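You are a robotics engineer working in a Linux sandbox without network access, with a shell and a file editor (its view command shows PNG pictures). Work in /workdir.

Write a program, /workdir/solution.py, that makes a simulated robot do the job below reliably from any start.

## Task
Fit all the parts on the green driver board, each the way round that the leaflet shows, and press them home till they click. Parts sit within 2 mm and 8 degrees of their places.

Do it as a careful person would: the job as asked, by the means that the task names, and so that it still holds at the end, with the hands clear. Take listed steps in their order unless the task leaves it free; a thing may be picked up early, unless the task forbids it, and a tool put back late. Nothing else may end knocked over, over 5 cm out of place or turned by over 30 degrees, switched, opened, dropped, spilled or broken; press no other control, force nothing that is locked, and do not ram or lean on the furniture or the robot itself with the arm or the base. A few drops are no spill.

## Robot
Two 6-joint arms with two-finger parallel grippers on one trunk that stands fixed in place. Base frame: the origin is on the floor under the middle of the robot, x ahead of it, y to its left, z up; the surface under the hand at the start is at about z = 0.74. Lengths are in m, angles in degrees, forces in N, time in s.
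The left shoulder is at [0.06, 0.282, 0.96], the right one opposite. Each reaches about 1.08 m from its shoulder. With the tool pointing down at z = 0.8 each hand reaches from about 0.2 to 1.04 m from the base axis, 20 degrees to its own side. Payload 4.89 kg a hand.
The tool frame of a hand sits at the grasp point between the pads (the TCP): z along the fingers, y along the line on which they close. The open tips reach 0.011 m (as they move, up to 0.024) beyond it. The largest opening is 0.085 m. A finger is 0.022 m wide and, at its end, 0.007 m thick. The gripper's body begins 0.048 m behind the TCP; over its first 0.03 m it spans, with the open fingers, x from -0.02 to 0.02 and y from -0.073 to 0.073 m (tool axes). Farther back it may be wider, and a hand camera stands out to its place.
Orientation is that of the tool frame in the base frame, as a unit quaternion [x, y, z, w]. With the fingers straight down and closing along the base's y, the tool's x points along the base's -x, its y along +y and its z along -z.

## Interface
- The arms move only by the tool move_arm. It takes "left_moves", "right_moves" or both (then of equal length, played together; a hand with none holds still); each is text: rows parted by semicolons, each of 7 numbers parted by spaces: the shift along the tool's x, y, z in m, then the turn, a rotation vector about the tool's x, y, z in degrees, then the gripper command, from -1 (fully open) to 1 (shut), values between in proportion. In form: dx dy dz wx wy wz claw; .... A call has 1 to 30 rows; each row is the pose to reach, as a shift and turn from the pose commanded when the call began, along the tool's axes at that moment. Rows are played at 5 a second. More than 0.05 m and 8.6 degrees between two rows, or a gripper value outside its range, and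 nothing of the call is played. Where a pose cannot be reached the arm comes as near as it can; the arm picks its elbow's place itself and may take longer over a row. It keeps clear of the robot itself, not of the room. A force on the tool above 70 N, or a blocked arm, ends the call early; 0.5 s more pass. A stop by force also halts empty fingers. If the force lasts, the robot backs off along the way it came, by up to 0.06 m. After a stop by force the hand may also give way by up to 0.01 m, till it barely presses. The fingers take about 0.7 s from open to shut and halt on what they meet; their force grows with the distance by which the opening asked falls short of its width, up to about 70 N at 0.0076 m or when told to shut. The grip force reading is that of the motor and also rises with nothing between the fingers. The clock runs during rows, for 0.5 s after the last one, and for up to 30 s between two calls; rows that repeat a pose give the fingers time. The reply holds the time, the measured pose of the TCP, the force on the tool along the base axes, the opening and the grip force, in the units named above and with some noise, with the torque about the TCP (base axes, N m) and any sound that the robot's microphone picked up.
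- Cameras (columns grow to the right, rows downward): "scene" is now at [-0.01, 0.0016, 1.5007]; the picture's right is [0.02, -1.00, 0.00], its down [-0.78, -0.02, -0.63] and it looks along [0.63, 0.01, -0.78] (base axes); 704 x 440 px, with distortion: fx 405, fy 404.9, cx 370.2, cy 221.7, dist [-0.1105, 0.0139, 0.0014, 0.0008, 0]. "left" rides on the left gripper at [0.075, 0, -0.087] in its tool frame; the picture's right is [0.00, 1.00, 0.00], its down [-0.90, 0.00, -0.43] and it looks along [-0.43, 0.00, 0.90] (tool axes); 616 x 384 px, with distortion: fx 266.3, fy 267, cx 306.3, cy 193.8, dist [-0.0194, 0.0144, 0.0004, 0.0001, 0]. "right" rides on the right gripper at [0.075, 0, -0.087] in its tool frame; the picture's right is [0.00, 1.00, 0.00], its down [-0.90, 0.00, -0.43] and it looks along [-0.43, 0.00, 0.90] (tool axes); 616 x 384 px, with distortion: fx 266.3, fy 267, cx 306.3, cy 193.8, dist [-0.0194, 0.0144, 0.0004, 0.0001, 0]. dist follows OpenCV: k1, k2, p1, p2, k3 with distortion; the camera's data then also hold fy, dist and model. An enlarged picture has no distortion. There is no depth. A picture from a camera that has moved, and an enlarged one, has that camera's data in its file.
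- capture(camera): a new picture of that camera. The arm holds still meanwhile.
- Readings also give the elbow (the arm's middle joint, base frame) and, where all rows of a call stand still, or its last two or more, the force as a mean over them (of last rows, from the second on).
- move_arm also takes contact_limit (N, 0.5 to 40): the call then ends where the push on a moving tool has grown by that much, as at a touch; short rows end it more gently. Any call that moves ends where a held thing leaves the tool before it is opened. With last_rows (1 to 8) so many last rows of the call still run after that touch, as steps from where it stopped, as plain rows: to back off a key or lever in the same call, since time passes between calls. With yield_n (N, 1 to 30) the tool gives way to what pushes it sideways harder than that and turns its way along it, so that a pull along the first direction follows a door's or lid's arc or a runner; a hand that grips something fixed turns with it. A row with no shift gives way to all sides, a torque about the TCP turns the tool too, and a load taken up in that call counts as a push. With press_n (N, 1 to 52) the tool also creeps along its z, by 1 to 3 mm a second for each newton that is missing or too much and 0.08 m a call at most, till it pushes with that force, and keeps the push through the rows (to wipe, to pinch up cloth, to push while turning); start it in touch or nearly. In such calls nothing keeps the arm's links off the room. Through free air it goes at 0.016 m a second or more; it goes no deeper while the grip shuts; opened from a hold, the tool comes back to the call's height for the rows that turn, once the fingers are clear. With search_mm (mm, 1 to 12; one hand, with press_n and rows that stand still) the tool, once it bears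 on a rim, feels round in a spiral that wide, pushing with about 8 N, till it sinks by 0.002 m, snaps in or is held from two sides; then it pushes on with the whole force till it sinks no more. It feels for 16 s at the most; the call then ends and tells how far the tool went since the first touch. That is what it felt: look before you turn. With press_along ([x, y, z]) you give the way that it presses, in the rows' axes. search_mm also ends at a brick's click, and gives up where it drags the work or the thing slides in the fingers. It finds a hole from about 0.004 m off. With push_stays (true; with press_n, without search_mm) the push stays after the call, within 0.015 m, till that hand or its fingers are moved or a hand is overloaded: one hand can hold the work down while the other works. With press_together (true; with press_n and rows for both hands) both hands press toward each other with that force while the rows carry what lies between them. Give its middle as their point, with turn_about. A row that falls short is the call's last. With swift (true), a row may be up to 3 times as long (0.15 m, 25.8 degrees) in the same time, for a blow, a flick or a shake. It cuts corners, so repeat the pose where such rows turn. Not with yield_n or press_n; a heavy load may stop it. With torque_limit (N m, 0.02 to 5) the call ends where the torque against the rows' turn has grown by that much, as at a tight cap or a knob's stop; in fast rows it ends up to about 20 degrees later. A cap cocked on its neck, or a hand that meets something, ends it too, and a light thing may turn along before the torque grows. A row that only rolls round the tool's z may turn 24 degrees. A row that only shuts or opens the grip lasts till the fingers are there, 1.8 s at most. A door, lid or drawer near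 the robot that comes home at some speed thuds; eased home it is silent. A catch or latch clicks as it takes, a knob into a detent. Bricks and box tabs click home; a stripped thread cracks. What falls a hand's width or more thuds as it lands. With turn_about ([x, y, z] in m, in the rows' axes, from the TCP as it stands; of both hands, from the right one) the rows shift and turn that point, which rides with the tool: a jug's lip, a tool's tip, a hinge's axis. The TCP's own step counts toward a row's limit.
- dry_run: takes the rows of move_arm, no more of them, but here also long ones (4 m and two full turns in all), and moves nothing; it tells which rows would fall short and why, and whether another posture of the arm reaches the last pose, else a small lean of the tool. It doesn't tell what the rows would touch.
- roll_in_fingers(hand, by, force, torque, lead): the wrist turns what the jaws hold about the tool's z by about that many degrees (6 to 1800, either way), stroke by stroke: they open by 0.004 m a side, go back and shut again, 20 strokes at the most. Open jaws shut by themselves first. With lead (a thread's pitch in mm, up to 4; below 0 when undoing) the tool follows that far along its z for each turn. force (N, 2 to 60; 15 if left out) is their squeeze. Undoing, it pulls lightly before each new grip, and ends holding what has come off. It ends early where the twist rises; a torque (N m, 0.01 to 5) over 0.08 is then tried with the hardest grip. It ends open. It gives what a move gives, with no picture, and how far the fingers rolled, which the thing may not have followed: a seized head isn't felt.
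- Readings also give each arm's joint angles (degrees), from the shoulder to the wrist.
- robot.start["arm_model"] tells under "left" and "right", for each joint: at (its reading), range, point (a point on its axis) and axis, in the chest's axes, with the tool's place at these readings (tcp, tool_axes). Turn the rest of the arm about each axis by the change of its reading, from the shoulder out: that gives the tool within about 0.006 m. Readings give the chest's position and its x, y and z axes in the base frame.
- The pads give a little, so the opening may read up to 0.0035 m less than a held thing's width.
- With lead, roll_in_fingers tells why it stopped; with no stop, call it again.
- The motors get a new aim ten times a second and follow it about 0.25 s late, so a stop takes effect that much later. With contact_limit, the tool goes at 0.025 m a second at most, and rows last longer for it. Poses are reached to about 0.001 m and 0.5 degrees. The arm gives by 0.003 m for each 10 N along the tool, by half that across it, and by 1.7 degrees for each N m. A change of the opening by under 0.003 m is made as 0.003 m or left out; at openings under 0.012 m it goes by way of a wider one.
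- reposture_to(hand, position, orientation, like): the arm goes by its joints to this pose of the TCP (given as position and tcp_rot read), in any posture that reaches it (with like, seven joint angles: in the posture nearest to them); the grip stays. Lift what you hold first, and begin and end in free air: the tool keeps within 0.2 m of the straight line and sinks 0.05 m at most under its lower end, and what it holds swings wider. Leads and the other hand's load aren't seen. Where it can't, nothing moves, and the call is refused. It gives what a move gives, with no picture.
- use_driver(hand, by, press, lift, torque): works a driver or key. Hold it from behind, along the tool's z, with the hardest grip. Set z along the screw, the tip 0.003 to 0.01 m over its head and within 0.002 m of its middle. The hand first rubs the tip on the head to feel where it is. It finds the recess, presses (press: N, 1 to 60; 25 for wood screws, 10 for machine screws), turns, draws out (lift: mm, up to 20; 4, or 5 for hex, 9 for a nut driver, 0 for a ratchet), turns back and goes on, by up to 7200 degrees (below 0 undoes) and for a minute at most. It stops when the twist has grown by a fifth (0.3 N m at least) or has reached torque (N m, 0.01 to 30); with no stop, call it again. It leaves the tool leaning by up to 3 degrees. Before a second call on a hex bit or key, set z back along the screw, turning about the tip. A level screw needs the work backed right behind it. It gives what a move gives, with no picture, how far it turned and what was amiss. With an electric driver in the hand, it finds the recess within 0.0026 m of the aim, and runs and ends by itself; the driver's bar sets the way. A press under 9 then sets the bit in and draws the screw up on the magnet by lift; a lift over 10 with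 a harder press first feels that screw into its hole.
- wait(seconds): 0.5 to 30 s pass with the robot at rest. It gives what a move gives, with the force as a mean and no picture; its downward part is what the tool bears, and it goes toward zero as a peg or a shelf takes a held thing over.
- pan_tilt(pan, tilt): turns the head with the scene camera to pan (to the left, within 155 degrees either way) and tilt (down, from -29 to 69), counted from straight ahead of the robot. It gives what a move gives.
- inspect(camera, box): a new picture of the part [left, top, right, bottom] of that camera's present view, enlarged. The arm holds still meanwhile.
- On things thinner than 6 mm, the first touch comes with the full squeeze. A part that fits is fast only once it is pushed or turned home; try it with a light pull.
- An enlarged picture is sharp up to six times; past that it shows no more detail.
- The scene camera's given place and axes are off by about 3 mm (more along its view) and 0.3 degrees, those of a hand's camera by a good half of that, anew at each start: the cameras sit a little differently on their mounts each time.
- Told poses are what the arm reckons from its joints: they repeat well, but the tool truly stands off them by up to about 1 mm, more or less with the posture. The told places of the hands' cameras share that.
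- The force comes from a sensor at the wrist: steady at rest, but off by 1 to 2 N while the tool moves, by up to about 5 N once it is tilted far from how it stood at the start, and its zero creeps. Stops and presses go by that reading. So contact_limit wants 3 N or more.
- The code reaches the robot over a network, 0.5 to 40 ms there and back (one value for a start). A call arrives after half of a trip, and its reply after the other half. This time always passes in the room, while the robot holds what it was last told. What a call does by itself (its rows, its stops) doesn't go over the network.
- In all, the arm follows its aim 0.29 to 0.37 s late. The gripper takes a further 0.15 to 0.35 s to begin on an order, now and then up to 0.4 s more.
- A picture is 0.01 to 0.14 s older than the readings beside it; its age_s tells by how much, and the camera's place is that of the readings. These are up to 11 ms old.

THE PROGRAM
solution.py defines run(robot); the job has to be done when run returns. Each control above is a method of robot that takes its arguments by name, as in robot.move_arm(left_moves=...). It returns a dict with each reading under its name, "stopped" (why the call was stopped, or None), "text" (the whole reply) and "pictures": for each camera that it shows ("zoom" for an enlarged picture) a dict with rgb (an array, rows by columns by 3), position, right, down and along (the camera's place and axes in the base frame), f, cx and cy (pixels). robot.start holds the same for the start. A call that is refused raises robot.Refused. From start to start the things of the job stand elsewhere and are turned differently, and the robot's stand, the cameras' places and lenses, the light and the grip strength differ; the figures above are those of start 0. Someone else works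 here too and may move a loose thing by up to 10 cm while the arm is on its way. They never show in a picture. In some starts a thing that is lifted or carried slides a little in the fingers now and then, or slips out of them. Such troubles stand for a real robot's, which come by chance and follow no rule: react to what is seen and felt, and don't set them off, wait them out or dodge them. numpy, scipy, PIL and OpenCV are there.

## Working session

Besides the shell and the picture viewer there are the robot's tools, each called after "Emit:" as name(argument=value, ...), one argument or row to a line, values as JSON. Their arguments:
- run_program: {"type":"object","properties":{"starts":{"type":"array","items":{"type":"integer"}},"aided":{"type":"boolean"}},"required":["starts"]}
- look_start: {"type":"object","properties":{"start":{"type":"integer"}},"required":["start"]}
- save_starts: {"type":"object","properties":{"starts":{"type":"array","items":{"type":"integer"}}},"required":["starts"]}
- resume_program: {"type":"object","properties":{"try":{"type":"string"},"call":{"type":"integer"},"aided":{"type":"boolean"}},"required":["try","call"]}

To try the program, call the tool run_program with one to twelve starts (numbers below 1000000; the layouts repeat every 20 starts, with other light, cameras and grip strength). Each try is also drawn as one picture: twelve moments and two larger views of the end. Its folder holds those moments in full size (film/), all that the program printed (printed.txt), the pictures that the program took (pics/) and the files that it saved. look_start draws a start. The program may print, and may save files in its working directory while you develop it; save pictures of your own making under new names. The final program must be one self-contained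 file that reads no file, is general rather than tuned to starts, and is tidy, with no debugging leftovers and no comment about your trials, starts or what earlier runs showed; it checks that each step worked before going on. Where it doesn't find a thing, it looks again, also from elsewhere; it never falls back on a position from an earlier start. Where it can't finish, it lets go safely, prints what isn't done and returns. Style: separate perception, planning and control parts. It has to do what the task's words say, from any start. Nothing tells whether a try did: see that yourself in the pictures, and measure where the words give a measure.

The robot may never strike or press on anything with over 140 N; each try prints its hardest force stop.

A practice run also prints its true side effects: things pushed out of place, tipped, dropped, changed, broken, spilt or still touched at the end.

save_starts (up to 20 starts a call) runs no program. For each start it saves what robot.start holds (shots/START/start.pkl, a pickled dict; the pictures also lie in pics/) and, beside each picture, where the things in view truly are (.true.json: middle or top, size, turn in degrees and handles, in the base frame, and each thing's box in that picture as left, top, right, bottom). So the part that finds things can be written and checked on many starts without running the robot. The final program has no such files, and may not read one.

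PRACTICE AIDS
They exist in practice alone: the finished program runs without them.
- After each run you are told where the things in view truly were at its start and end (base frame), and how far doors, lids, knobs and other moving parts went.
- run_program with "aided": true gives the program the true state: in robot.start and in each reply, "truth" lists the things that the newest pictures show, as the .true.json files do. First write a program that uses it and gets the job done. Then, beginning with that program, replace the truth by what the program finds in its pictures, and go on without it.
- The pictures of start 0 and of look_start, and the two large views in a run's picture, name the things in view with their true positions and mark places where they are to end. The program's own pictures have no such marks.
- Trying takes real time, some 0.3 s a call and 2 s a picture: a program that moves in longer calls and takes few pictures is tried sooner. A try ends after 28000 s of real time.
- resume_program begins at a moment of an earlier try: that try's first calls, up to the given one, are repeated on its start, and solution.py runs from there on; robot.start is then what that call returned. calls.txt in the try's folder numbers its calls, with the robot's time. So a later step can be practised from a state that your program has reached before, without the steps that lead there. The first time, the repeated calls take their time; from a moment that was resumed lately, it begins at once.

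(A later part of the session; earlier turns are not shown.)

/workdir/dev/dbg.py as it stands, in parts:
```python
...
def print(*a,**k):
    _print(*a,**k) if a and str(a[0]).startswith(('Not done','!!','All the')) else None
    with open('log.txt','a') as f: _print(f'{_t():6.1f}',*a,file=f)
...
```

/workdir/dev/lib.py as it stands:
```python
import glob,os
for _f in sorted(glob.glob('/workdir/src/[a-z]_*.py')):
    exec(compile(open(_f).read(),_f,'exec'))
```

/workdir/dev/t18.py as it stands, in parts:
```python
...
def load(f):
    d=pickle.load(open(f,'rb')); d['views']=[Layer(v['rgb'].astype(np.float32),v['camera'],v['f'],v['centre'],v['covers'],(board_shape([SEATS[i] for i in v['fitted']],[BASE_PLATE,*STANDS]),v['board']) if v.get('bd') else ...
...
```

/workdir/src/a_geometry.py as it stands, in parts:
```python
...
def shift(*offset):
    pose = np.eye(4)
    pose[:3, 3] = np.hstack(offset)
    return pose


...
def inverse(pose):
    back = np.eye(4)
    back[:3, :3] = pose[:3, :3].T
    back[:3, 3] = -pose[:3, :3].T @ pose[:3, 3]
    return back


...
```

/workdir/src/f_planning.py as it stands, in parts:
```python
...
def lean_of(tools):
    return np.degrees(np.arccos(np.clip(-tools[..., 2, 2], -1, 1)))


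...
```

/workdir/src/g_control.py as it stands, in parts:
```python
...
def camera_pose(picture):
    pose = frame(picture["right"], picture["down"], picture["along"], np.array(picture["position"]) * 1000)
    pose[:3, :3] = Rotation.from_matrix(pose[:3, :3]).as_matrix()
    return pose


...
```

```bash
cd /workdir; python dev/lg.py 13_8 637 1550 b
```

```text
 |press_home True
637 == FIT relay RELAYS,far True call 327
643 rec relay q 0.88 at [-285.4,89,16.4] off [-0.9,2.6,-0.6] up [1,0,0] d074 2.8
643 PLAN relay RELAYS,near (left,table,w,26.3,LOOSE,0,0,cam,0,up,[1,0,0],to,[484,386,747],c1.66) 1.6 |cf ([-0.2,0.35,0],[0,0,-0.2]),0.92) d075 |lower [0,-0.45,0.38] [-0.3,-0.7,0] |op 0 23.1 |lower [0.78,-0.79,7.27] [-0.3,-1.4,0.7] touch |op 29.1 28.7
672 rec relay q 0.78 at [-280,-215.4,8.5] off [-0.9,0.8,-2.6] up [1,0,0.01] d076 2.7
672 PLAN relay RELAYS,near (left,table,w,19,,0,0,cam,0,up,[1,0,0],to,[486,392,747],c0.47) 0.7 |cf ([0.44,-0.18,0],[0,0,-0.2]),0.94) d077 |lower [0.29,0.4,0.8] [-1,-0.2,1] touch |op 0 18.9 |lower [-0.11,0.14,4.36] [-0.3,-0.8,0.1] touch |op 24.9 24.5
697 rec relay q 0.69 at [-279.6,-215.1,8.7] off [-0.4,0.4,0.5] up [1,0,0] d079 2.7
697 PLAN relay RELAYS,near (left,table,w,19,,45,45,cam,0.7,up,[0,0,1],to,[496,386,740],c1.63) 0.3 |cf ([0.65,-0.4,0],[0,0,-0.1]),0.81) d080 |lower [0.34,0.04,1.82] [-0.7,-4.1,3.4] touch |op 0 18.9 |lower [0.24,0.18,3.24] [-2.2,-0.8,2.7] touch |op 24.9 25.5
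717 PLAN relay RELAYS,near (left,seat,w,15.6,,0,0,cam,0,up,[0,0,1],to,[719,145,772],c0.52) 0.2 |cf ([0.35,0.54,0],[0,0,0.1]),0.9) d082 |lower [0.23,-0.54,0.09] [-1,-0.7,0] |op 0 15.7 |lower [0.58,-0.08,6.6] [-0.4,-1.8,1.5] touch |press 25 3 [-1.12,-1.09,4.87] [-0.6,0,1.8] 15.7 |lower [1,0.04,6.29] [-1.1,-1.1,0.1] touch |press 25 4 [-2.11,-0.58,5.55] [-0.6,-0.8,2] 15.7 |lower [0.73,0.02,6.6] [0.1,-0.1,0.2] touch |press 25 5 [-2.18,-0.4,5.36] [-0.8,-1,0.6] 15.7 |lower [0.5,-0.1,2.97] [-1,-0.4,0.5] touch |op 21.7 22.0
779 things 8 d089
785 strays [] d090 |PUT DOWN
790 rec relay q 0.73 at [-70.4,-213.8,11.6] off [-0.9,0.7,2.6] up [0.01,-0.01,1] d091 2.6
790 PLAN relay RELAYS,near (left,seat,w,15.6,,0,0,cam,0,up,[0,0,1],to,[717,146,772],c0.37) 0.2 |cf ([0.07,-0.16,0],[0,0,0]),0.86) d092 |lower [0.03,0.2,-0.32] [-0.7,-1,1] |op 0 15.7 |lower [-0.48,-1.25,6] [-0.7,-2.7,0.3] touch |press 25 3 [-1.68,-1.35,5.44] [-1.2,-1.7,1.1] 15.7 |lower [0.93,-1.15,6.5] [-0.3,-2.1,0.6] touch |press 25 4 [0.33,-2.34,5.12] [-1.3,-0.5,1.4] 15.7 |lower [1.02,-0.95,6.6] [0.1,-1.9,0.9] touch |press 25 5 [-1.08,-1.35,5.34] [-0.7,-1.6,0.9] 15.7 |lower [0.1,0.3,3.01] [-0.3,-1,0.7] touch |op 21.7 22.0
866 things 8 d099
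872 strays [] d100 |PUT DOWN
879 rec relay q 0.73 at [-71.6,-214,11.5] off [-1,0.8,2.5] up [0,-0.03,1] d101 2.7
879 PLAN relay RELAYS,near (left,seat,w,15.6,,0,0,cam,0,up,[0,0,1],to,[716,146,772],c0.36) 0.2 |cf ([-0.62,-0.26,0],[0,0,0.7]),0.87) d102 |lower [0.1,-0.19,-0.72] [-1.4,-1.4,-0.3] |op 0 15.7 |STOP left the held thing left the tool; the commanded pose is now the measured one |travel failed left [716,146,815] ([-165.41,22.24,9],[0.1,0,-0.4]) [13.2,23.3,0,113.3,136.5,90.1,13.1]
900 things 8 d103
905 strays [] d104
911 rec relay q 0.72 at [-71.2,-213.8,11.9] off [-1.2,0.3,2.9] up [0,0.04,1] d105 2.9
911 PLAN relay RELAYS,near (left,seat,w,15.6,,0,0,cam,0,up,[0,0,1],to,[716,146,772],c0.36) 0.2 |cf ([-0.2,0.01,0],[0,0,0.8]),0.89) d106 |lower [0.05,0,0.19] [-1,-2.3,0.1] |op 0 15.7 |lower [0.64,-0.01,5.9] [-0.3,-1,-0.1] touch |press 25 3 [-1.86,0.19,5.15] [-0.6,-0.6,0.9] 15.7 |lower [0.46,0,6.29] [-0.3,-1.4,0.9] touch |press 25 4 [-1.54,0.1,5.16] [-0.9,-0.7,0.4] 15.7 |lower [0.92,-0.08,5.99] [0.5,-1.4,-1.2] touch |press 25 5 [-1.79,-0.39,4.95] [-1,-1,1.8] 15.7 |lower [0.6,-0.1,2.88] [-0.7,-1.2,-0.2] touch |op 21.7 22.0
974 things 8 d113
979 strays [] d114 |PUT DOWN
984 rec relay q 0.75 at [-69.7,-214.6,12] off [-1,0.5,3] up [0.01,-0.02,1] d115 2.5
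984 PLAN relay RELAYS,near (left,seat,w,15.6,,0,0,cam,0,up,[0,0,1],to,[717,146,772],c0.37) 0.2 |cf ([-0.05,-0.31,0],[0,0,0.2]),0.86) d116 |lower [0.05,0.53,0.38] [-1.7,-0.8,-0.3] |op 0 15.7 |lower [0.13,-0.81,6.3] [-0.3,-0.4,0.7] touch |press 25 3 [1.52,-2.12,5.27] [-2.1,-2.2,1.7] 15.7 |lower [0.63,-0.64,5.9] [-0.4,-1.1,0] touch |press 25 4 [1.03,-1.93,5.27] [-0.4,-1.3,1.7] 15.7 |lower [0.4,-0.76,6.89] [0.1,-2.2,-0.3] touch |press 25 5 [-1.3,-0.56,5.04] [-1,-1.4,1.3] 15.7 |lower [0.7,0,3.01] [0,-1,0.7] touch |op 21.7 22.0
1061 things 8 d123
1066 strays [] d124 |PUT DOWN
1071 rec relay q 0.75 at [-71.2,-214.2,11.7] off [-1.4,0.3,2.7] up [0.01,-0.01,1] d125 3.2
1071 PLAN relay RELAYS,near (left,seat,w,15.6,,0,0,cam,0,up,[0,0,1],to,[716,146,772],c0.37) 0.2 |cf ([0.18,-0.01,0],[0,0,0.1]),0.87) d126 |lower [0.51,0.48,-0.31] [0.1,-0.8,0.5] |op 0 15.7 |lower [0.4,-1,6.3] [0.8,-1.2,0.2] touch |press 25 3 [-1.3,-1.89,5.03] [0,-1,1.5] 15.7 |lower [0.71,-0.92,6.3] [-0.1,-3.3,1.4] touch |press 25 4 [0.11,-2.62,5.21] [-0.8,-0.8,2.1] 15.7 |lower [1.31,-0.71,5.7] [-0.7,-3.8,1.2] touch |press 25 5 [1.41,-1.9,5.18] [-0.5,-2.6,2.1] 15.7 |lower [1,-0.3,2.91] [-0.3,-0.8,0.7] touch |op 21.7 22.0
1149 things 8 d133
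1156 strays [] d134 |PUT DOWN
1161 rec relay q 0.76 at [-71.4,-215,11.8] off [-0.8,0.8,2.8] up [0.01,-0.01,1] d135 2.5
1161 PLAN relay RELAYS,near (left,seat,w,15.6,,0,0,cam,0,up,[0,0,1],to,[717,146,772],c0.37) 0.2 |cf ([-0.36,-0.12,0],[0,0,0.3]),0.89) d136 |lower [0.15,0.47,-0.11] [-0.2,-0.9,0.5] |op 0 15.7 |lower [0.86,-0.18,6.3] [0,-1.5,0.7] touch |press 25 3 [-0.64,-0.59,5.08] [-0.7,-1,2.2] 15.7 |lower [0.23,-0.2,6.49] [0.1,-1.2,0.1] touch |press 25 4 [-1.88,-0.82,4.97] [-1.6,-0.3,2] 15.7 |lower [0.4,-0.17,6.7] [0.1,-1.1,1.5] touch |press 25 5 [-1.7,-0.07,5.16] [0,-1.5,0.9] 15.7 |lower [-0.1,0,3.14] [-0.5,-1.5,0.4] touch |op 21.7 22.0
1223 things 8 d143
1229 strays [] d144 |PUT DOWN
1235 rec relay q 0.74 at [-69.8,-214.8,11.9] off [-1.5,0.6,2.9] up [-0.01,0.01,1] d145 2.8
1235 PLAN relay RELAYS,near (left,seat,w,15.6,,0,0,cam,0,up,[0,0,1],to,[717,146,772],c0.37) 0.2 |cf ([-0.21,0.24,0],[0,0,0.2]),0.86) d146 |lower [-0.14,-0.02,0.88] [0.1,-1.2,0.2] |op 0 15.7 |lower [0.97,-0.18,6.41] [0.4,-1.1,0.5] touch |press 25 3 [-1.84,-0.4,4.96] [-0.7,-1.5,0.3] 15.7 |lower [0.81,-0.17,6.3] [0.5,-1.4,0.2] touch |press 25 4 [-0.29,-0.57,4.78] [0.3,-1.2,1.7] 15.7 |lower [0.75,-0.15,6] [-0.4,-1.8,0.5] touch |press 25 5 [-2.16,-0.27,4.95] [-0.4,-0.5,1.6] 15.7 |lower [0.1,0.2,2.89] [-0.5,-1.1,0.8] touch |op 21.7 22.0
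1298 things 8 d153
1303 strays [] d154 |PUT DOWN
1308 rec relay q 0.76 at [-70.5,-214.3,11.7] off [-1,0.4,2.7] up [0.01,-0.01,1] d155 2.7
1308 PLAN relay RELAYS,near (left,seat,w,15.6,,0,0,cam,0,up,[0,0,1],to,[717,146,772],c0.37) 0.2 |cf ([-0.19,-0.1,0],[0,0,0.2]),0.89) d156 |lower [-0.33,0,-0.61] [0.3,-0.4,0.8] |op 0 15.7 |lower [0.33,-0.79,6.08] [-0.1,-1.9,0.1] touch |press 25 3 [1.03,-1.89,4.95] [-1.3,-0.5,1.8] 15.7 |lower [0.26,-0.85,6.29] [-0.2,-2.4,1.4] touch |press 25 4 [-1.43,-1.24,4.93] [-1.3,-1.1,0.3] 15.7 |lower [0.89,-0.92,6.2] [0.1,-2.1,1.3] touch |press 25 5 [0.09,-1.92,4.52] [-0.7,-2.4,2.8] 15.7 |lower [1.1,-0.4,2.89] [-0.6,-1.3,0.1] touch |op 21.7 22.0
1384 things 9 d163
1389 strays [] d164 |PUT DOWN
1394 rec relay q 0.75 at [-70.8,-215.9,11.8] off [-1,0.3,2.8] up [0.01,-0.02,1] d165 2.8
1394 PLAN relay RELAYS,near (left,seat,w,15.6,,0,0,cam,0,up,[0,0,1],to,[717,146,772],c0.37) 0.2 |cf ([0.03,-0.27,0],[0,0,0.3]),0.84) d166 |lower [-0.48,0.29,-0.11] [0,-2.3,0.4] |op 0 15.7 |lower [-0.25,-0.88,6.99] [0.2,-2.6,-0.7] touch |press 25 3 [-0.95,-1.47,4.64] [-1.1,-2,1] 15.7 |lower [0.48,-0.75,6.49] [-0.1,-1.8,0] touch |press 25 4 [0.49,-2.14,5.08] [0,-2,1.8] 15.7 |lower [0.49,-0.64,6.59] [-0.1,-2,1] touch |press 25 5 [-1.11,-1.44,5.12] [-0.1,-1.6,2.1] 15.7 |lower [-0.3,0,3.07] [-0.4,-0.5,0.3] touch |op 21.7 22.0
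1471 things 8 d173
1476 strays [] d174 |PUT DOWN
1481 rec relay q 0.76 at [-71.1,-215.2,11.6] off [-1.5,0.6,2.6] up [-0.01,0.01,1] d175 2.5
1481 PLAN relay RELAYS,near (left,seat,w,15.6,,0,0,cam,0,up,[0,0,1],to,[717,146,772],c0.37) 0.2 |cf ([-0.35,-0.2,0],[0,0,0.4]),0.87) d176 |lower [0.2,-0.45,0.08] [-0.4,-0.2,-0.1] |op 0 15.7 |lower [0.19,-0.23,6.31] [-0.4,-1.2,0.3] touch |press 25 3 [-1.91,-0.63,5.07] [0.5,-1.5,1.3] 15.7 |lower [0.12,0.08,6.2] [0.6,-1.3,0.5] touch |press 25 4 [1.12,-0.82,5.04] [-1.1,-2,1.4] 15.7 |lower [0.85,0.23,5.91] [-0.5,-1.5,0.3] touch |press 25 5 [-1.75,0.03,4.96] [-0.7,-1.7,1.6] 15.7 |lower [-0.2,0.1,4.07] [0.9,-1.9,1] touch |op 21.7 22.0
1542 things 8 d183
1547 strays [] d184 |PUT DOWN
1547 == FIT relay RELAYS,near False call 794
```

```bash
cd /workdir; cat > dev/ins.py <<'E'
import sys,re,glob
for d in sorted(glob.glob('/workdir/runs/%03d_start*'%int(sys.argv[1]))):
    print('---',d[-10:])
    cur=None; n=0
    for l in open(d+'/log.txt'):
        m=re.match(r' *([\d.]+) (.*)',l)
        if not m: continue
        s=m[2]
        if s.startswith(('PLAN','==','things','recog')):
            if cur and 'T' in cur[1]: print(cur[0],cur[1])
            cur=None
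            if "'seat'" in s: cur=['%4d %s %s'%(float(m[1]),s[5:11],re.search(r"\('(\w)",s)[1]),'']; n=0
        elif cur:
            v=re.search(r'\[([-\d., ]+)\]',s)
            v=v and ','.join('%.1f'%float(x) for x in v[1].split(','))
            if s.startswith('  in hand'): cur[1]+=' h(%s)'%v.split(',')[0]; n=1
            elif s.startswith('  lower') and n: cur[1]+=' T(%s)'%v
            elif s.startswith('  press '): cur[1]+=' p%s(%s)'%(s.split()[1],v)
            elif 'heard' in s: cur[1]+=' !'
            elif s.startswith('  opening') and n: cur[1]+=' O'
E
python dev/ins.py 13 | grep -v "p25.*p25.*p25" | cut -c1-190
```

```text
--- 013_start0
  66 contro l  h(0.1) T(-0.5,-0.1,7.0) p25(-1.5,-0.2,3.6) O T(0.3,-0.9,5.3) ! p25(0.8,-0.4,1.4)
 210 driver r  h(-0.2) T(0.6,-0.2,5.2) ! p25(-0.6,-1.1,0.1) O
 328 driver l  h(0.2) T(-0.1,0.1,6.1) ! p25(-0.9,-0.9,0.3) O
 515 relay  l  h(-0.0) T(0.6,0.5,6.1) p25(-0.9,1.1,3.9) O T(0.9,-0.1,5.5) ! p25(1.2,-0.5,1.6)
 917 fuse F l  h(1.7) T(-0.6,-0.4,7.1) p25(-2.4,0.2,2.5) O T(0.5,0.0,4.9) p25(1.8,-0.1,4.2) ! p38(1.7,-0.2,1.6)
 997 green  r  h(0.9) T(-0.9,-0.2,6.1) ! p25(-0.7,-0.1,1.4) O
1128 green  l  h(0.1) T(-0.1,0.3,4.9) p25(-0.6,0.5,4.4) h(-0.1) T(0.3,0.0,5.0) ! p25(-0.8,-0.7,-0.1) O
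1187 orange l  h(0.3) T(0.4,-0.3,5.2) p25(-0.8,0.2,2.5) O T(0.3,-0.3,5.2) ! p25(0.3,-0.1,2.0)
1248 knob S r  h(0.1) T(0.4,0.1,2.7) ! p25(0.6,-0.0,-1.2) O
1273 knob T r  h(-0.3) T(0.1,-0.1,0.5) ! p25(0.5,0.2,-0.9) O
--- 13_start12
 139 contro l  h(1.1) T(-0.3,-0.4,8.2) p25(-1.7,1.0,7.5) h(0.2) T(-0.0,-0.2,8.4) p25(-0.4,1.5,7.0) h(0.0) T(0.1,-0.0,8.7) T(0.0,-0.1,6.1) O
 204 contro l  h(-0.2) T(-0.7,-0.5,7.4) p25(-2.1,-0.6,3.0) O T(0.8,0.2,5.6) ! p25(1.4,0.3,1.6)
 276 driver r  h(-0.6) T(0.7,0.2,5.4) ! p25(1.0,-0.6,-0.0) O
 901 displa l  h(-0.3) T(-0.5,-0.5,7.3) p25(-1.1,-0.3,3.8) O T(0.2,-0.2,5.5) ! p25(0.5,-0.2,1.3)
 961 relay  l  h(-0.2) T(-0.1,-0.1,5.3) p25(-1.3,-0.1,1.9) O T(0.9,0.0,3.4) ! p25(1.5,0.0,1.7)
1802 fuse F l  h(1.6) T(0.4,0.2,5.3) ! p25(-2.6,-1.1,-1.8) O
1853 green  r  h(0.9) T(0.1,-0.1,4.1) ! p25(0.3,0.7,0.3) O
1995 green  r  h(0.5) T(-0.2,0.1,4.8) ! p25(-0.2,-0.1,0.2) O
2047 green  r  h(-0.1) T(0.8,0.7,4.9) ! p25(0.8,-0.1,-0.3) O
2340 knob S l  h(0.0) T(-0.7,0.5,0.3) ! p25(-0.9,0.7,-1.3) O
2374 knob T r  h(0.1) T(0.4,-0.0,0.3) ! p25(0.6,0.3,-0.9) O
--- 13_start15
  66 contro l  h(1.8) T(0.2,0.3,5.6) p25(-0.6,-0.6,3.5) O T(0.3,0.4,5.5) p25(0.9,0.9,4.2) ! p38(0.7,0.5,1.2)
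 137 driver l  h(0.1) T(-0.5,-0.5,5.4) ! p25(1.7,0.2,-0.1) O
 254 driver r  h(-0.1) T(0.4,-0.1,5.3) p25(0.7,1.2,4.9) h(-0.1) T(0.1,0.0,5.3) ! p25(0.7,1.3,0.0) O
 327 driver r  h(0.4) T(0.5,0.1,5.1) ! p25(-0.1,-0.8,-0.0) O
 391 displa l  h(-1.1) T(-0.1,-0.7,7.1) p25(-0.8,-0.0,1.5) O ! T(-0.1,-0.0,3.2)
 451 relay  l  h(-0.9) T(0.4,-0.3,5.5) p25(-0.6,0.5,3.9) O T(0.6,0.1,5.2) ! p25(0.9,-0.7,1.8)
 699 fuse F l  h(2.0) T(-0.7,-0.4,7.2) ! p25(-2.8,-1.2,-0.3) O
 748 green  r  h(0.1) T(-0.2,0.5,4.4) ! p25(0.1,0.2,0.0) O
 796 green  r  h(-0.0) T(-0.7,-0.3,6.4) ! p25(-1.4,0.4,1.5) O
 843 green  r  h(0.5) T(-0.2,0.0,4.8) p25(-0.5,-0.8,0.8) O ! T(0.3,0.3,3.5)
 904 orange l  h(-1.3) T(0.1,-0.4,4.2) ! p25(-0.2,-0.5,0.0) O
 959 knob S r  h(-0.3) T(0.1,0.2,0.2) ! p25(0.1,0.1,-1.1) O
 985 knob T r  h(-0.1) T(0.3,0.2,0.3) p25(0.6,0.4,-0.2) O T(0.2,0.1,2.1) ! p25(-0.0,-0.1,0.5)
--- 013_start4
 760 contro r  h(-0.0) T(0.7,0.2,6.7) p25(0.9,0.9,3.8) O T(0.1,0.6,5.0) p25(0.5,1.4,4.4) ! p38(0.2,0.2,0.6)
 909 driver r  h(-0.3) T(-0.2,-0.4,5.1) ! p25(-1.1,0.5,0.1) O
 970 driver r  h(0.6) T(0.1,-0.1,5.4) p25(-0.3,-1.5,3.7) O T(0.7,0.2,5.1) ! p25(0.8,0.9,1.3)
1113 driver r  h(0.3) T(-0.1,-0.5,4.4) p25(-0.1,-1.3,1.8) O T(0.8,-0.7,4.5) p25(1.3,0.4,3.7) ! p38(0.6,0.1,0.9)
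1678 relay  l  h(-0.1) T(0.1,0.3,6.3) p25(0.4,-0.9,3.3) O T(-0.3,0.1,5.5) p25(-0.6,0.0,5.1) ! p38(-0.2,0.3,1.9)
1719 fuse F r  h(-0.1) T(-0.3,0.1,5.5) p25(-3.9,-0.9,0.5) O T(0.1,0.2,5.2) ! p25(2.0,0.9,1.2)
1794 green  r  h(0.4) T(1.1,-0.2,3.6) ! p25(1.3,0.1,-1.2) O
1853 green  r  h(-0.1) T(0.3,0.1,5.7) ! p25(0.3,-1.3,-0.1) O
1911 green  r  h(0.1) T(0.9,-0.2,7.7) ! p25(-2.6,-0.6,1.5) O
1959 orange l  h(0.2) T(0.2,-0.1,4.5) ! p25(0.8,0.8,-0.2) O
2055 knob S l  h(-0.6) T(0.8,0.9,0.7) ! p25(1.2,0.8,-1.1) O
2086 knob T r  h(-1.0) T(0.3,0.1,0.3) ! p25(0.1,-0.3,-1.2) O
--- 013_start7
 150 driver l  h(0.6) T(0.5,-0.0,5.2) ! p25(-1.1,0.6,0.1) O
 214 driver l  h(-0.0) T(0.1,0.1,5.7) p25(-1.6,0.5,3.1) O T(0.2,-0.5,5.0) ! p25(0.2,-0.6,1.5)
 286 driver r  h(-0.9) T(0.3,0.2,5.0) ! p25(-0.3,-0.7,0.1) O
 346 displa l  h(0.2) T(-0.2,0.4,5.4) p25(0.5,-0.6,1.8) O T(0.2,0.4,3.5) ! p25(0.1,0.3,1.2)
 519 relay  l  h(-0.1) T(0.1,0.2,5.3) ! p25(-0.7,0.3,-0.1) O
 573 fuse F r  h(-1.2) T(1.4,0.5,6.0) p25(0.3,-1.2,3.9) O T(0.4,0.1,9.2)
 705 fuse F l  h(2.1) T(0.3,-0.6,5.9) p25(-4.1,0.7,-0.7) O T(-0.1,0.3,5.7) p25(2.2,-0.8,4.9) ! p38(3.0,-0.2,0.8)
 782 green  r  h(-0.0) T(-0.4,0.1,4.4) ! p25(-1.2,0.5,0.7) O
 840 green  l  h(-0.5) T(0.5,-0.0,5.0) ! p25(-0.1,0.3,-0.7) O
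 912 green  l  h(1.5) T(-0.3,-0.1,4.7) p25(-3.3,-0.1,4.1) h(0.0) T(-0.2,0.0,5.0) ! p25(-0.1,0.2,-0.5) O
1002 orange l  h(-0.6) T(0.6,0.3,7.0) ! p25(1.7,-0.1,0.0) O
2189 knob T r  h(0.6) T(-0.2,-0.7,0.6) ! p25(-0.1,-0.8,-0.8) O
2458 knob S r  h(-0.5) T(0.1,-0.1,0.4) ! p25(-0.1,-0.4,-1.1) O
--- 013_start8
  68 contro l  h(0.3) T(0.9,-0.2,6.1) p25(0.5,0.2,1.7) O T(0.4,0.6,4.7) ! p25(0.7,0.8,1.1)
 137 driver r  h(-0.2) T(0.1,0.2,5.7) p25(-1.0,0.0,3.3) O T(0.4,0.8,4.8) ! p25(0.2,0.8,1.1)
 174 driver r  h(-0.5) T(0.2,0.6,4.7) ! p25(0.0,0.1,-0.7) O
 232 driver l  h(-0.3) T(0.0,-0.3,5.6) p25(-1.4,-1.1,2.3) O T(0.2,-0.1,3.9) ! p25(0.4,-0.1,1.4)
1553 fuse F l  h(2.9) T(-0.4,-0.7,7.3) p25(-4.8,-0.1,4.0) O T(0.1,-0.4,9.9)
1773 fuse F r  h(-1.4) T(-0.2,-0.1,7.1) p25(-3.9,0.3,-0.4) O T(0.0,0.2,9.7)
1908 fuse F r  h(-1.7) T(-0.3,0.5,6.4) p25(-3.4,-1.4,1.0) O T(-0.1,0.0,8.8)
2053 fuse F r  h(-1.6) T(0.1,0.2,6.2) p25(-0.7,1.3,4.1) h(-0.1) T(0.7,-0.2,6.3) p25(-2.7,1.4,1.6) O T(-0.7,0.3,-0.5)
2130 fuse F l  h(0.7) T(0.6,-0.3,5.9) p25(-1.8,0.0,2.8) O T(-0.3,0.5,9.7)
2221 fuse F l  h(0.3) T(0.4,-0.3,0.2) p25(0.8,-0.6,-0.1) O T(0.5,0.4,8.3)
2314 green  r  h(-1.0) T(-0.8,-0.1,7.9) ! p25(-3.0,0.6,1.6) O
2392 green  r  h(0.9) T(-0.6,0.1,5.0) ! p25(-0.2,-1.9,-0.2) O
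2490 green  l  h(1.0) T(-0.3,-0.2,4.8) ! p25(-1.4,-0.1,0.7) O
2551 orange l  h(-0.0) T(0.3,-0.0,4.1) ! p25(0.1,0.9,-0.0) O
2589 knob S l  h(0.5) T(0.3,-0.4,0.8) ! p25(0.2,-0.3,-0.5) O
2618 knob T r  h(0.3) T(0.4,-0.0,0.4) p25(0.5,-0.0,0.0) O T(0.5,-0.3,1.8) p25(0.6,0.0,1.1) ! p38(0.5,-0.5,-0.1)
2917 relay  l  h(0.4) T(-0.1,-1.1,6.5) p25(1.2,-1.9,3.9) O T(-0.6,0.1,5.8) p25(-0.8,-0.1,5.2) ! p38(-0.9,0.1,1.3)
2988 fuse F r  h(-1.6) T(0.8,-0.5,3.2) p25(0.1,0.5,0.8) O T(-0.0,-0.0,-1.2)
3046 fuse F r  h(-2.2) T(-0.4,0.1,6.3) p25(0.3,-1.9,5.5) h(0.7) T(-3.5,-0.2,6.6) p25(-5.8,0.9,0.9) O T(0.4,0.5,9.8)
3257 fuse F l  h(2.3) T(0.4,0.3,5.8) p25(0.4,-1.4,4.4) h(-0.3) T(0.1,0.2,5.9) p25(-3.0,0.3,0.6) O T(-0.3,0.0,9.8)
```

```bash
cd /workdir; python dev/lg.py 13_8 717 718; python dev/lg.py 13_8 718 780;  python dev/lg.py 13_8 790 866; cat dev/sh.py; python dev/sh.py runs/013_start8 2 616 83 84 93 94
```

```text
717 PLAN relay RELAYS,near (left,seat,w,15.6,,0,0,cam,0,up,[0,0,1],to,[719,145,772],c0.52) 0.2
 |cf ([0.35,0.54,0],[0,0,0.1]),0.9) d082 |lower [0.23,-0.54,0.09] [-1,-0.7,0] |op 0 15.7 |ih ([0.01,0,0],[0,0,0]) 0.49 d083 |board ([-2.23,0.08,0],[0,0,0.2]) 0.76 d084 |lower [0.58,-0.08,6.6] [-0.4,-1.8,1.5] touch |press 25 3 [-1.12,-1.09,4.87] [-0.6,0,1.8] 15.7 |ih ([-0.27,0,0],[0,0,0]) 0.49 d085 |board ([0.15,0.08,0],[0,0,0]) 0.77 d086 |lower [1,0.04,6.29] [-1.1,-1.1,0.1] touch |press 25 4 [-2.11,-0.58,5.55] [-0.6,-0.8,2] 15.7 |ih ([0.54,0,0],[0,0,0]) 0.48 d087 |board ([-0.38,0.01,0],[0,0,0]) 0.77 d088 |lower [0.73,0.02,6.6] [0.1,-0.1,0.2] touch |press 25 5 [-2.18,-0.4,5.36] [-0.8,-1,0.6] 15.7 |lower [0.5,-0.1,2.97] [-1,-0.4,0.5] touch |op 21.7 22.0
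779 things 8 G242,17 B-70,-213 Y-226,74 G214,102 O-181,123 D217,-106 D76,-111 G25,111 d089

790 rec relay q 0.73 at [-70.4,-213.8,11.6] off [-0.9,0.7,2.6] up [0.01,-0.01,1] d091 2.6
790 PLAN relay RELAYS,near (left,seat,w,15.6,,0,0,cam,0,up,[0,0,1],to,[717,146,772],c0.37) 0.2 |cf ([0.07,-0.16,0],[0,0,0]),0.86) d092 |lower [0.03,0.2,-0.32] [-0.7,-1,1] |op 0 15.7 |ih ([-0.06,0,0],[0,0,0]) 0.43 d093 |board ([-0.02,0.08,0],[0,0,0.1]) 0.58 d094 |lower [-0.48,-1.25,6] [-0.7,-2.7,0.3] touch |press 25 3 [-1.68,-1.35,5.44] [-1.2,-1.7,1.1] 15.7 |ih ([0.43,0,0],[0,0,0]) 0.47 d095 |board ([0.02,0.11,0],[0,0,0]) 0.58 d096 |lower [0.93,-1.15,6.5] [-0.3,-2.1,0.6] touch |press 25 4 [0.33,-2.34,5.12] [-1.3,-0.5,1.4] 15.7 |ih ([-0.4,0,0],[0,0,0]) 0.42 d097 |board ([-0.39,-0.2,0],[0,0,0]) 0.57 d098 |lower [1.02,-0.95,6.6] [0.1,-1.9,0.9] touch |press 25 5 [-1.08,-1.35,5.34] [-0.7,-1.6,0.9] 15.7 |lower [0.1,0.3,3.01] [-0.3,-1,0.7] touch |op 21.7 22.0
import sys,glob,cv2,numpy as np
# usage: sh.py run cols width d001 d002 ...
run,cols,w=sys.argv[1],int(sys.argv[2]),int(sys.argv[3]); tiles=[]
for n in sys.argv[4:]:
    r=run
    if ':' in n: r,n=n.split(':'); r=glob.glob(f'/workdir/runs/{r}')[0]
    else: r=glob.glob(f'/workdir/runs/{run}')[0]
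    for f in sorted(glob.glob(f'{r}/d{int(n):03d}*.jpg')):
        im=cv2.imread(f)
        for i in range(im.shape[1]//616):
            t=cv2.resize(im[:,616*i:616*i+616],(w,w*385//616),interpolation=cv2.INTER_AREA); cv2.putText(t,f.split('/')[-2][4:]+' '+f.split('/')[-1][:-4],(3,14),0,0.5,(0,255,255),1); tiles.append(t)
while len(tiles)%cols: tiles.append(tiles[0]*0)
cv2.imwrite('/workdir/tmp/a.png',np.vstack([np.hstack(tiles[i:i+cols]) for i in range(0,len(tiles),cols)]))Traceback (most recent call last):
  File "/workdir/dev/sh.py", line 7, in <module>
    else: r=glob.glob(f'/workdir/runs/{run}')[0]
            ~~~~~~~~~~~~~~~~~~~~~~~~~~~~~~~~~^^^
IndexError: list index out of range
```

View /workdir/tmp/a.png

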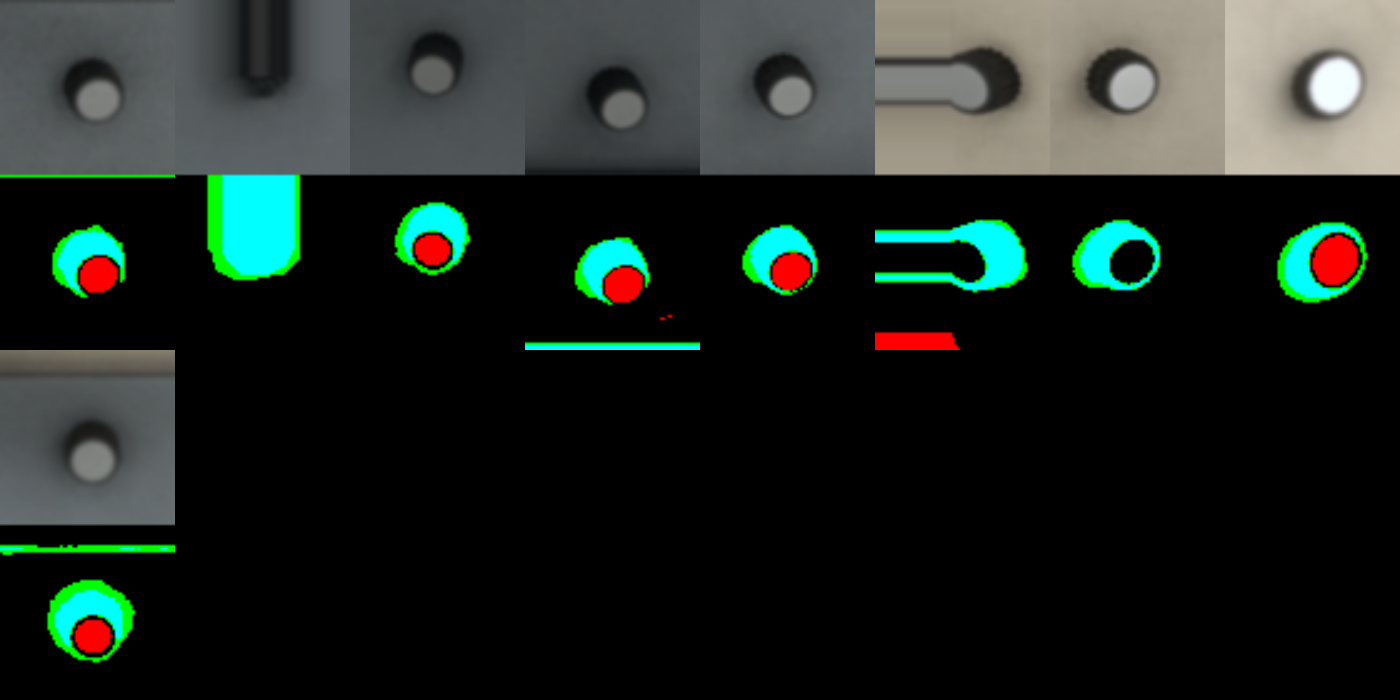

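```bash
cd /workdir; python dev/sh.py 013_start8 2 616 83 84 93 94
```

```text
(no output)
```

View /workdir/tmp/a.png

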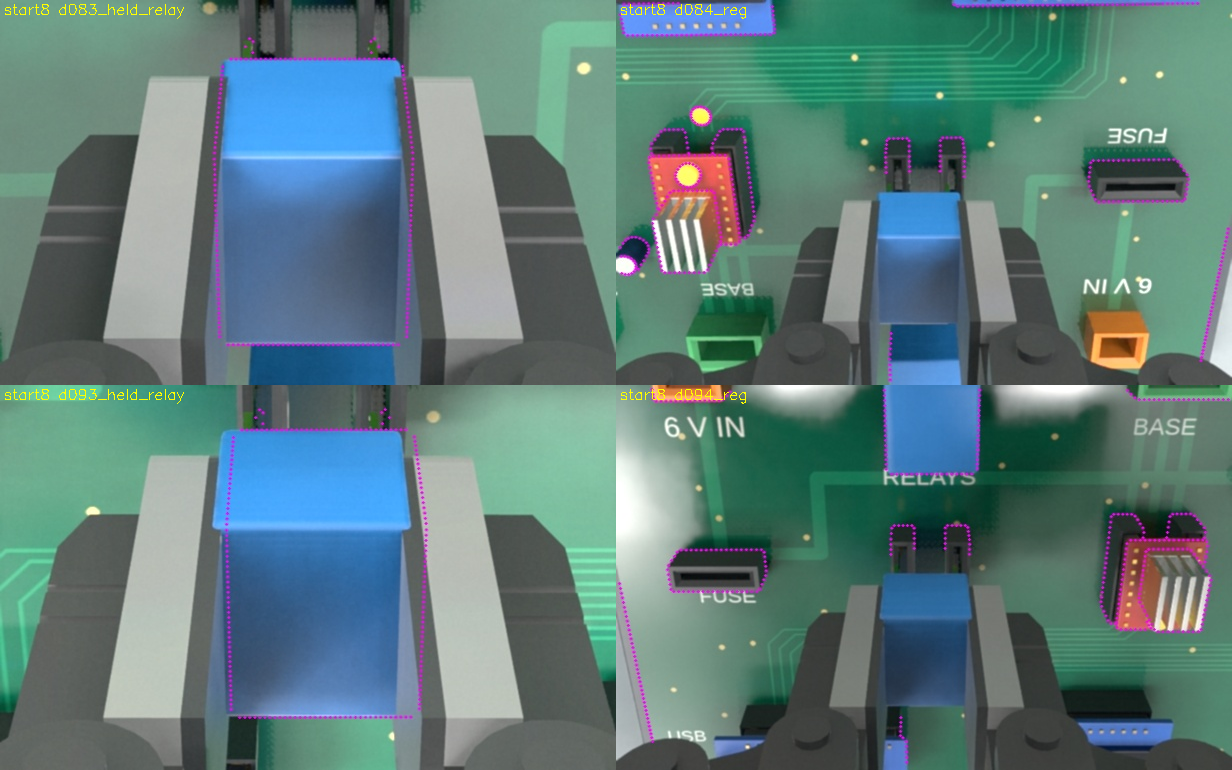

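```bash
cd /workdir/dev; cat > t29.py <<'E'
from util import *
import pickle,glob
for f in sorted(glob.glob('../runs/013_start8/d*held*.pkl'))[:34]:
    d=pickle.load(open(f,'rb')); c=d['views'][0]['camera']; m=inverse(d['tool'])@c
    print(f[-22:],m[:3,3].round(2),Rotation.from_matrix(m[:3,:3]).as_rotvec(degrees=True).round(2),d['held'][:3,3].round(2),(inverse(d['tool'])@d['pose'])[:3,3].round(2))
E
python t29.py; sed -n 150,175p ../runs/013_start8/calls.txt | cut -c1-260
```

```text
09_held_controller.pkl [ 75.82  -1.63 -92.34] [-19.87 -19.92  88.43] [-0.24  0.   29.15] [ 0.03 -0.   29.15]
8/d013_held_driver.pkl [ 76.04  -0.78 -85.34] [-20.04 -20.15  88.32] [-10.34  -0.    24.66] [-8.490e+00 -1.000e-02  2.467e+01]
8/d015_held_driver.pkl [ 74.17  -0.87 -86.76] [-19.84 -20.08  88.37] [ 2.82  0.   37.47] [ 2.580e+00 -1.000e-02  3.747e+01]
8/d019_held_driver.pkl [ 74.09  -0.7  -86.21] [-19.82 -20.11  88.4 ] [ 3.52  0.   37.55] [ 3.040e+00 -1.000e-02  3.755e+01]
8/d023_held_driver.pkl [ 74.64  -1.43 -92.45] [-19.95 -19.92  88.37] [-11.07  -0.    24.89] [-12.17  -0.    24.89]
8/d025_held_driver.pkl [ 76.11  -0.68 -92.28] [-19.94 -19.87  88.47] [ 3.5   0.   37.83] [ 3.23  0.   37.83]
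/d029_held_display.pkl [ 76.01  -0.45 -92.49] [-19.85 -19.85  88.49] [-0.28  0.   28.25] [7.100e-01 1.000e-02 2.826e+01]
/d031_held_display.pkl [ 75.96  -0.51 -92.65] [-19.89 -19.83  88.4 ] [7.100e-01 1.000e-02 2.826e+01] [1.100e-01 2.000e-02 2.867e+01]
/d033_held_display.pkl [ 75.62  -0.67 -92.56] [-19.8  -19.85  88.51] [1.100e-01 2.000e-02 2.867e+01] [-0.06  0.   28.67]
/d039_held_display.pkl [ 76.2   -0.69 -92.23] [-19.96 -19.96  88.42] [ 1.02  0.   28.44] [ 0.79 -0.   28.44]
/d041_held_display.pkl [ 75.96  -0.67 -92.32] [-19.85 -19.91  88.5 ] [ 0.79 -0.   28.44] [ 8.000e-01 -1.000e-02  2.844e+01]
/d043_held_display.pkl [ 76.32  -0.6  -91.95] [-19.98 -19.87  88.41] [ 8.000e-01 -1.000e-02  2.844e+01] [ 1.200e+00 -1.000e-02  2.845e+01]
/d049_held_display.pkl [ 76.16  -0.55 -92.28] [-20.   -19.89  88.44] [ 0.08  0.   27.95] [2.000e-02 1.000e-02 2.795e+01]
/d051_held_display.pkl [ 75.92  -0.48 -92.33] [-19.82 -19.88  88.44] [2.000e-02 1.000e-02 2.795e+01] [9.000e-02 1.000e-02 2.795e+01]
/d053_held_display.pkl [ 76.1   -0.76 -92.61] [-19.9  -19.84  88.42] [9.000e-02 1.000e-02 2.795e+01] [-0.    0.   27.95]
/d059_held_display.pkl [ 75.79  -0.55 -92.24] [-19.88 -19.84  88.48] [ 0.52  0.   29.15] [4.400e-01 1.000e-02 2.915e+01]
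/d061_held_display.pkl [ 75.96  -0.39 -92.32] [-19.9  -19.92  88.43] [4.400e-01 1.000e-02 2.915e+01] [3.900e-01 1.000e-02 2.915e+01]
t8/d066_held_relay.pkl [ 74.06  -0.57 -93.54] [-19.95 -19.77  88.4 ] [-14.33  -0.    29.67] [-17.13   0.    29.6 ]
t8/d068_held_relay.pkl [ 76.07  -0.79 -92.39] [-19.92 -19.79  88.44] [-0.23  0.   33.64] [-0.45  0.   33.64]
t8/d070_held_relay.pkl [ 76.18  -0.62 -92.49] [-19.94 -19.82  88.51] [-0.45  0.   33.64] [-0.5   0.   33.65]
t8/d072_held_relay.pkl [ 75.79  -0.63 -92.23] [-19.91 -19.81  88.42] [-0.5   0.   33.65] [-0.63  0.   33.65]
t8/d078_held_relay.pkl [ 76.51  -0.62 -92.24] [-19.89 -19.99  88.4 ] [16.49  0.   16.59] [17.09 -0.02 16.59]
t8/d081_held_relay.pkl [ 76.6   -0.31 -92.66] [-19.9  -19.78  88.34] [ 9.3   0.   35.25] [1.055e+01 1.000e-02 3.525e+01]
t8/d083_held_relay.pkl [ 75.89  -0.75 -92.44] [-19.83 -19.79  88.45] [ 0.38  0.   33.76] [ 0.39  0.   33.76]
t8/d085_held_relay.pkl [ 75.71  -0.8  -92.28] [-19.89 -19.84  88.43] [ 0.39  0.   33.76] [ 0.12  0.   33.76]
t8/d087_held_relay.pkl [ 76.15  -0.66 -92.09] [-19.86 -19.88  88.44] [ 0.12  0.   33.76] [ 0.67  0.   33.76]
t8/d093_held_relay.pkl [ 74.59  -1.92 -92.23] [-20.02 -19.83  88.46] [-3.000e-02  0.000e+00  3.335e+01] [-0.1  -0.   33.35]
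t8/d095_held_relay.pkl [ 74.9   -1.93 -92.14] [-20.05 -19.76  88.49] [-0.1  -0.   33.35] [ 0.33 -0.   33.35]
t8/d097_held_relay.pkl [ 74.75  -2.11 -92.34] [-20.11 -19.78  88.46] [ 0.33 -0.   33.35] [-7.000e-02 -1.000e-02  3.335e+01]
t8/d107_held_relay.pkl [ 75.93  -0.55 -92.23] [-19.88 -19.83  88.37] [-2.000e-02  0.000e+00  3.385e+01] [-0.14  0.   33.85]
t8/d109_held_relay.pkl [ 75.81  -0.34 -92.4 ] [-19.76 -19.89  88.4 ] [-0.14  0.   33.85] [-0.26  0.   33.85]
t8/d111_held_relay.pkl [ 75.95  -0.55 -92.59] [-19.91 -19.85  88.48] [-0.26  0.   33.85] [-0.42  0.   33.85]
t8/d117_held_relay.pkl [ 75.01  -1.66 -92.28] [-19.96 -19.85  88.45] [-0.05  0.   34.05] [ 0.1  -0.   34.05]
t8/d119_held_relay.pkl [ 74.62  -1.6  -91.95] [-20.01 -19.78  88.52] [ 0.1  -0.   34.05] [-3.000e-02 -0.000e+00  3.405e+01]
150 290.1 s move_arm
151 297.0 s move_arm
152 298.0 s move_arm
153 298.0 s inspect
154 298.1 s inspect
155 299.8 s move_arm
156 307.1 s move_arm
157 308.1 s move_arm
158 308.1 s inspect
159 308.2 s inspect
160 310.3 s move_arm
161 317.1 s move_arm
162 318.1 s move_arm
163 320.3 s move_arm
164 322.8 s move_arm
165 324.0 s move_arm
166 325.1 s move_arm
167 328.1 s move_arm
168 328.1 s inspect
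169 331.4 s move_arm
170 331.4 s inspect
171 333.3 s move_arm
172 333.3 s inspect
173 335.2 s move_arm
174 335.2 s inspect
175 338.0 s move_arm
```

```bash
cd /workdir/dev; grep calibrate ../runs/013_start8/log.txt; ls ../runs/013_start8/pics | head -5; cat ../runs/013_start8/pics/$(ls ../runs/013_start8/pics | grep json | sed -n 30p); cat > t29.py <<'E'
from util import *
import pickle,glob,re
np.set_printoptions(suppress=True)
for run in (8,4):
  st=pickle.load(open(f'../shots/{run}/start.pkl','rb'))
  cal=[[np.array(eval(x)) for x in re.findall(r'\[[^\]]*\]',l)] for l in open(f'../runs/013_start{run}/log.txt') if 'calibrate' in l]
  for side in ('right','left'):
    T=shift(np.array(st[side+'_position'])*1000); T[:3,:3]=Rotation.from_quat(st[side+'_tcp_rot']).as_matrix()
    print(side,'start mount',(inverse(T)@camera_pose(st['pictures'][side]))[:3,3].round(2))
  rows=[]
  for f in sorted(glob.glob(f'../runs/013_start{run}/d*held*.pkl')):
    d=pickle.load(open(f,'rb')); c=d['views'][0]['camera']; T=d['tool']; m=inverse(T)@c
    rows.append((m[2,3].round(),int(np.degrees(np.arctan2(T[1,0],T[0,0]))),int(lean_of(T)),m[:3,3].round(2),T[:3,3].round()))
  seen=set()
  for r in sorted(rows,key=lambda r:(r[0]//4,r[1])):
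    k=(r[0]//4,r[1]//10,r[2]//10)
    if k not in seen: seen.add(k); print(*r[1:])
E
python t29.py
```

```text
  36.5 calibrate [-0.73, -0.53, 1.62] [-0.02, -0.06, -0.09] off [-0.02, 0.54] board [710.63, 104.92, 739.7] d004
  63.1 calibrate [-0.66, 1.25, -6.42] [0.15, 0.08, 0.0] off [1.3, 0.55] board [709.47, 105.31, 739.6] d006
000_left.json
000_left.png
000_right.json
000_right.png
000_scene.json
{"position": [0.4393, -0.0692, 1.1174], "right": [-0.0014, 1.0, -0.0011], "down": [0.9016, 0.0017, 0.4325], "along": [0.4325, -0.0003, -0.9016], "f": 493.7, "cx": 304.9, "cy": 324.4, "age_s": 0.023}right start mount [ 74.5   0.6 -87.9]
left start mount [ 75.8   0.3 -85.9]
-179 1 [ 75.62  -0.67 -92.56] [668. 102. 808.]
-179 30 [ 76.57  -0.3  -92.74] [696. 192. 810.]
-179 50 [ 76.68  -0.34 -93.33] [699. 193. 808.]
-120 45 [ 76.6   -0.31 -92.66] [486. 369. 783.]
-90 60 [ 74.06  -0.57 -93.54] [494. 264. 778.]
-89 2 [ 74.55  -0.44 -92.55] [712. 194. 817.]
-89 10 [ 74.39  -0.52 -92.6 ] [713. 197. 814.]
0 0 [ 74.74  -1.59 -92.63] [717. 146. 815.]
0 60 [ 74.14  -1.93 -93.51] [ 479. -177.  774.]
89 65 [ 74.67  -1.98 -92.52] [490. 362. 773.]
90 11 [ 76.69  -2.06 -92.63] [713. 198. 815.]
91 9 [ 76.41  -1.86 -92.51] [711. 196. 817.]
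179 0 [ 75.96  -0.51 -92.65] [667. 104. 808.]
179 50 [ 76.55  -0.53 -93.29] [684. 186. 799.]
-179 0 [ 76.01  -0.45 -92.49] [668. 104. 810.]
-90 10 [ 74.56  -0.53 -92.44] [713. 198. 815.]
-89 0 [ 74.72  -0.93 -92.34] [716. 192. 818.]
0 0 [ 74.59  -1.92 -92.23] [717. 146. 816.]
89 0 [ 75.82  -1.63 -92.34] [668. 172. 811.]
89 62 [ 74.64  -1.43 -92.45] [495. 155. 775.]
149 0 [ 76.51  -0.62 -92.24] [500. 383. 775.]
179 0 [ 76.11  -0.68 -92.28] [722.  17. 819.]
-179 0 [ 74.09  -0.7  -86.21] [722.  57. 819.]
-179 45 [ 74.14  -0.65 -85.46] [692. 192. 805.]
-179 54 [ 74.02  -0.84 -86.07] [690. 194. 802.]
0 60 [ 75.57  -1.74 -85.59] [475.  34. 774.]
1 0 [ 75.36  -1.73 -86.41] [761.  61. 811.]
60 59 [ 75.65  -1.03 -85.25] [ 485. -124.  774.]
89 62 [ 76.04  -0.78 -85.34] [ 493. -123.  774.]
90 0 [ 75.41  -0.35 -86.4 ] [667.  16. 816.]
177 47 [ 73.85  -0.86 -85.4 ] [691. 193. 802.]
179 0 [ 74.17  -0.87 -86.76] [720.  97. 820.]
180 0 [ 74.27  -0.87 -86.46] [ 502. -177.  776.]
right start mount [ 75.4   0.8 -88.2]
left start mount [ 75.83  -0.6  -85.95]
-179 2 [ 76.38  -0.31 -88.56] [805.  44. 815.]
-150 50 [ 77.23   0.34 -90.05] [527. 203. 780.]
-89 1 [ 76.69   1.52 -88.65] [718.  71. 809.]
-60 64 [ 74.75   1.61 -89.33] [534. 159. 773.]
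0 1 [ 75.17   1.17 -88.54] [717.   3. 809.]
29 63 [ 74.47   0.76 -89.99] [477. -76. 773.]
30 64 [ 74.04   0.62 -90.25] [524.  62. 775.]
60 64 [ 74.33   0.07 -90.07] [533.  54. 772.]
179 50 [ 77.5   -0.27 -89.77] [523. 214. 781.]
-179 0 [ 75.42   0.46 -87.64] [771.  -2. 820.]
-179 30 [ 75.21   0.26 -87.86] [746.  90. 809.]
-150 4 [ 74.84   0.61 -87.96] [ 541. -139.  776.]
-150 33 [ 74.43   0.74 -87.84] [ 530. -144.  779.]
-134 0 [ 75.03   0.66 -87.59] [717. -87. 816.]
-90 2 [ 74.52   0.38 -88.02] [717.  71. 809.]
-90 64 [ 75.33   0.46 -88.23] [ 546. -186.  775.]
0 0 [ 75.     0.99 -88.31] [718.   3. 810.]
60 3 [ 75.24  -0.64 -88.1 ] [ 547. -273.  775.]
60 60 [ 75.8   -0.74 -87.24] [ 536. -225.  773.]
89 0 [ 75.65  -0.87 -87.78] [718.  72. 811.]
90 0 [ 75.17  -0.46 -88.29] [603. 213. 786.]
120 37 [ 74.88  -0.27 -88.11] [ 536. -260.  778.]
179 0 [ 75.3    0.66 -88.08] [770. -82. 820.]
```

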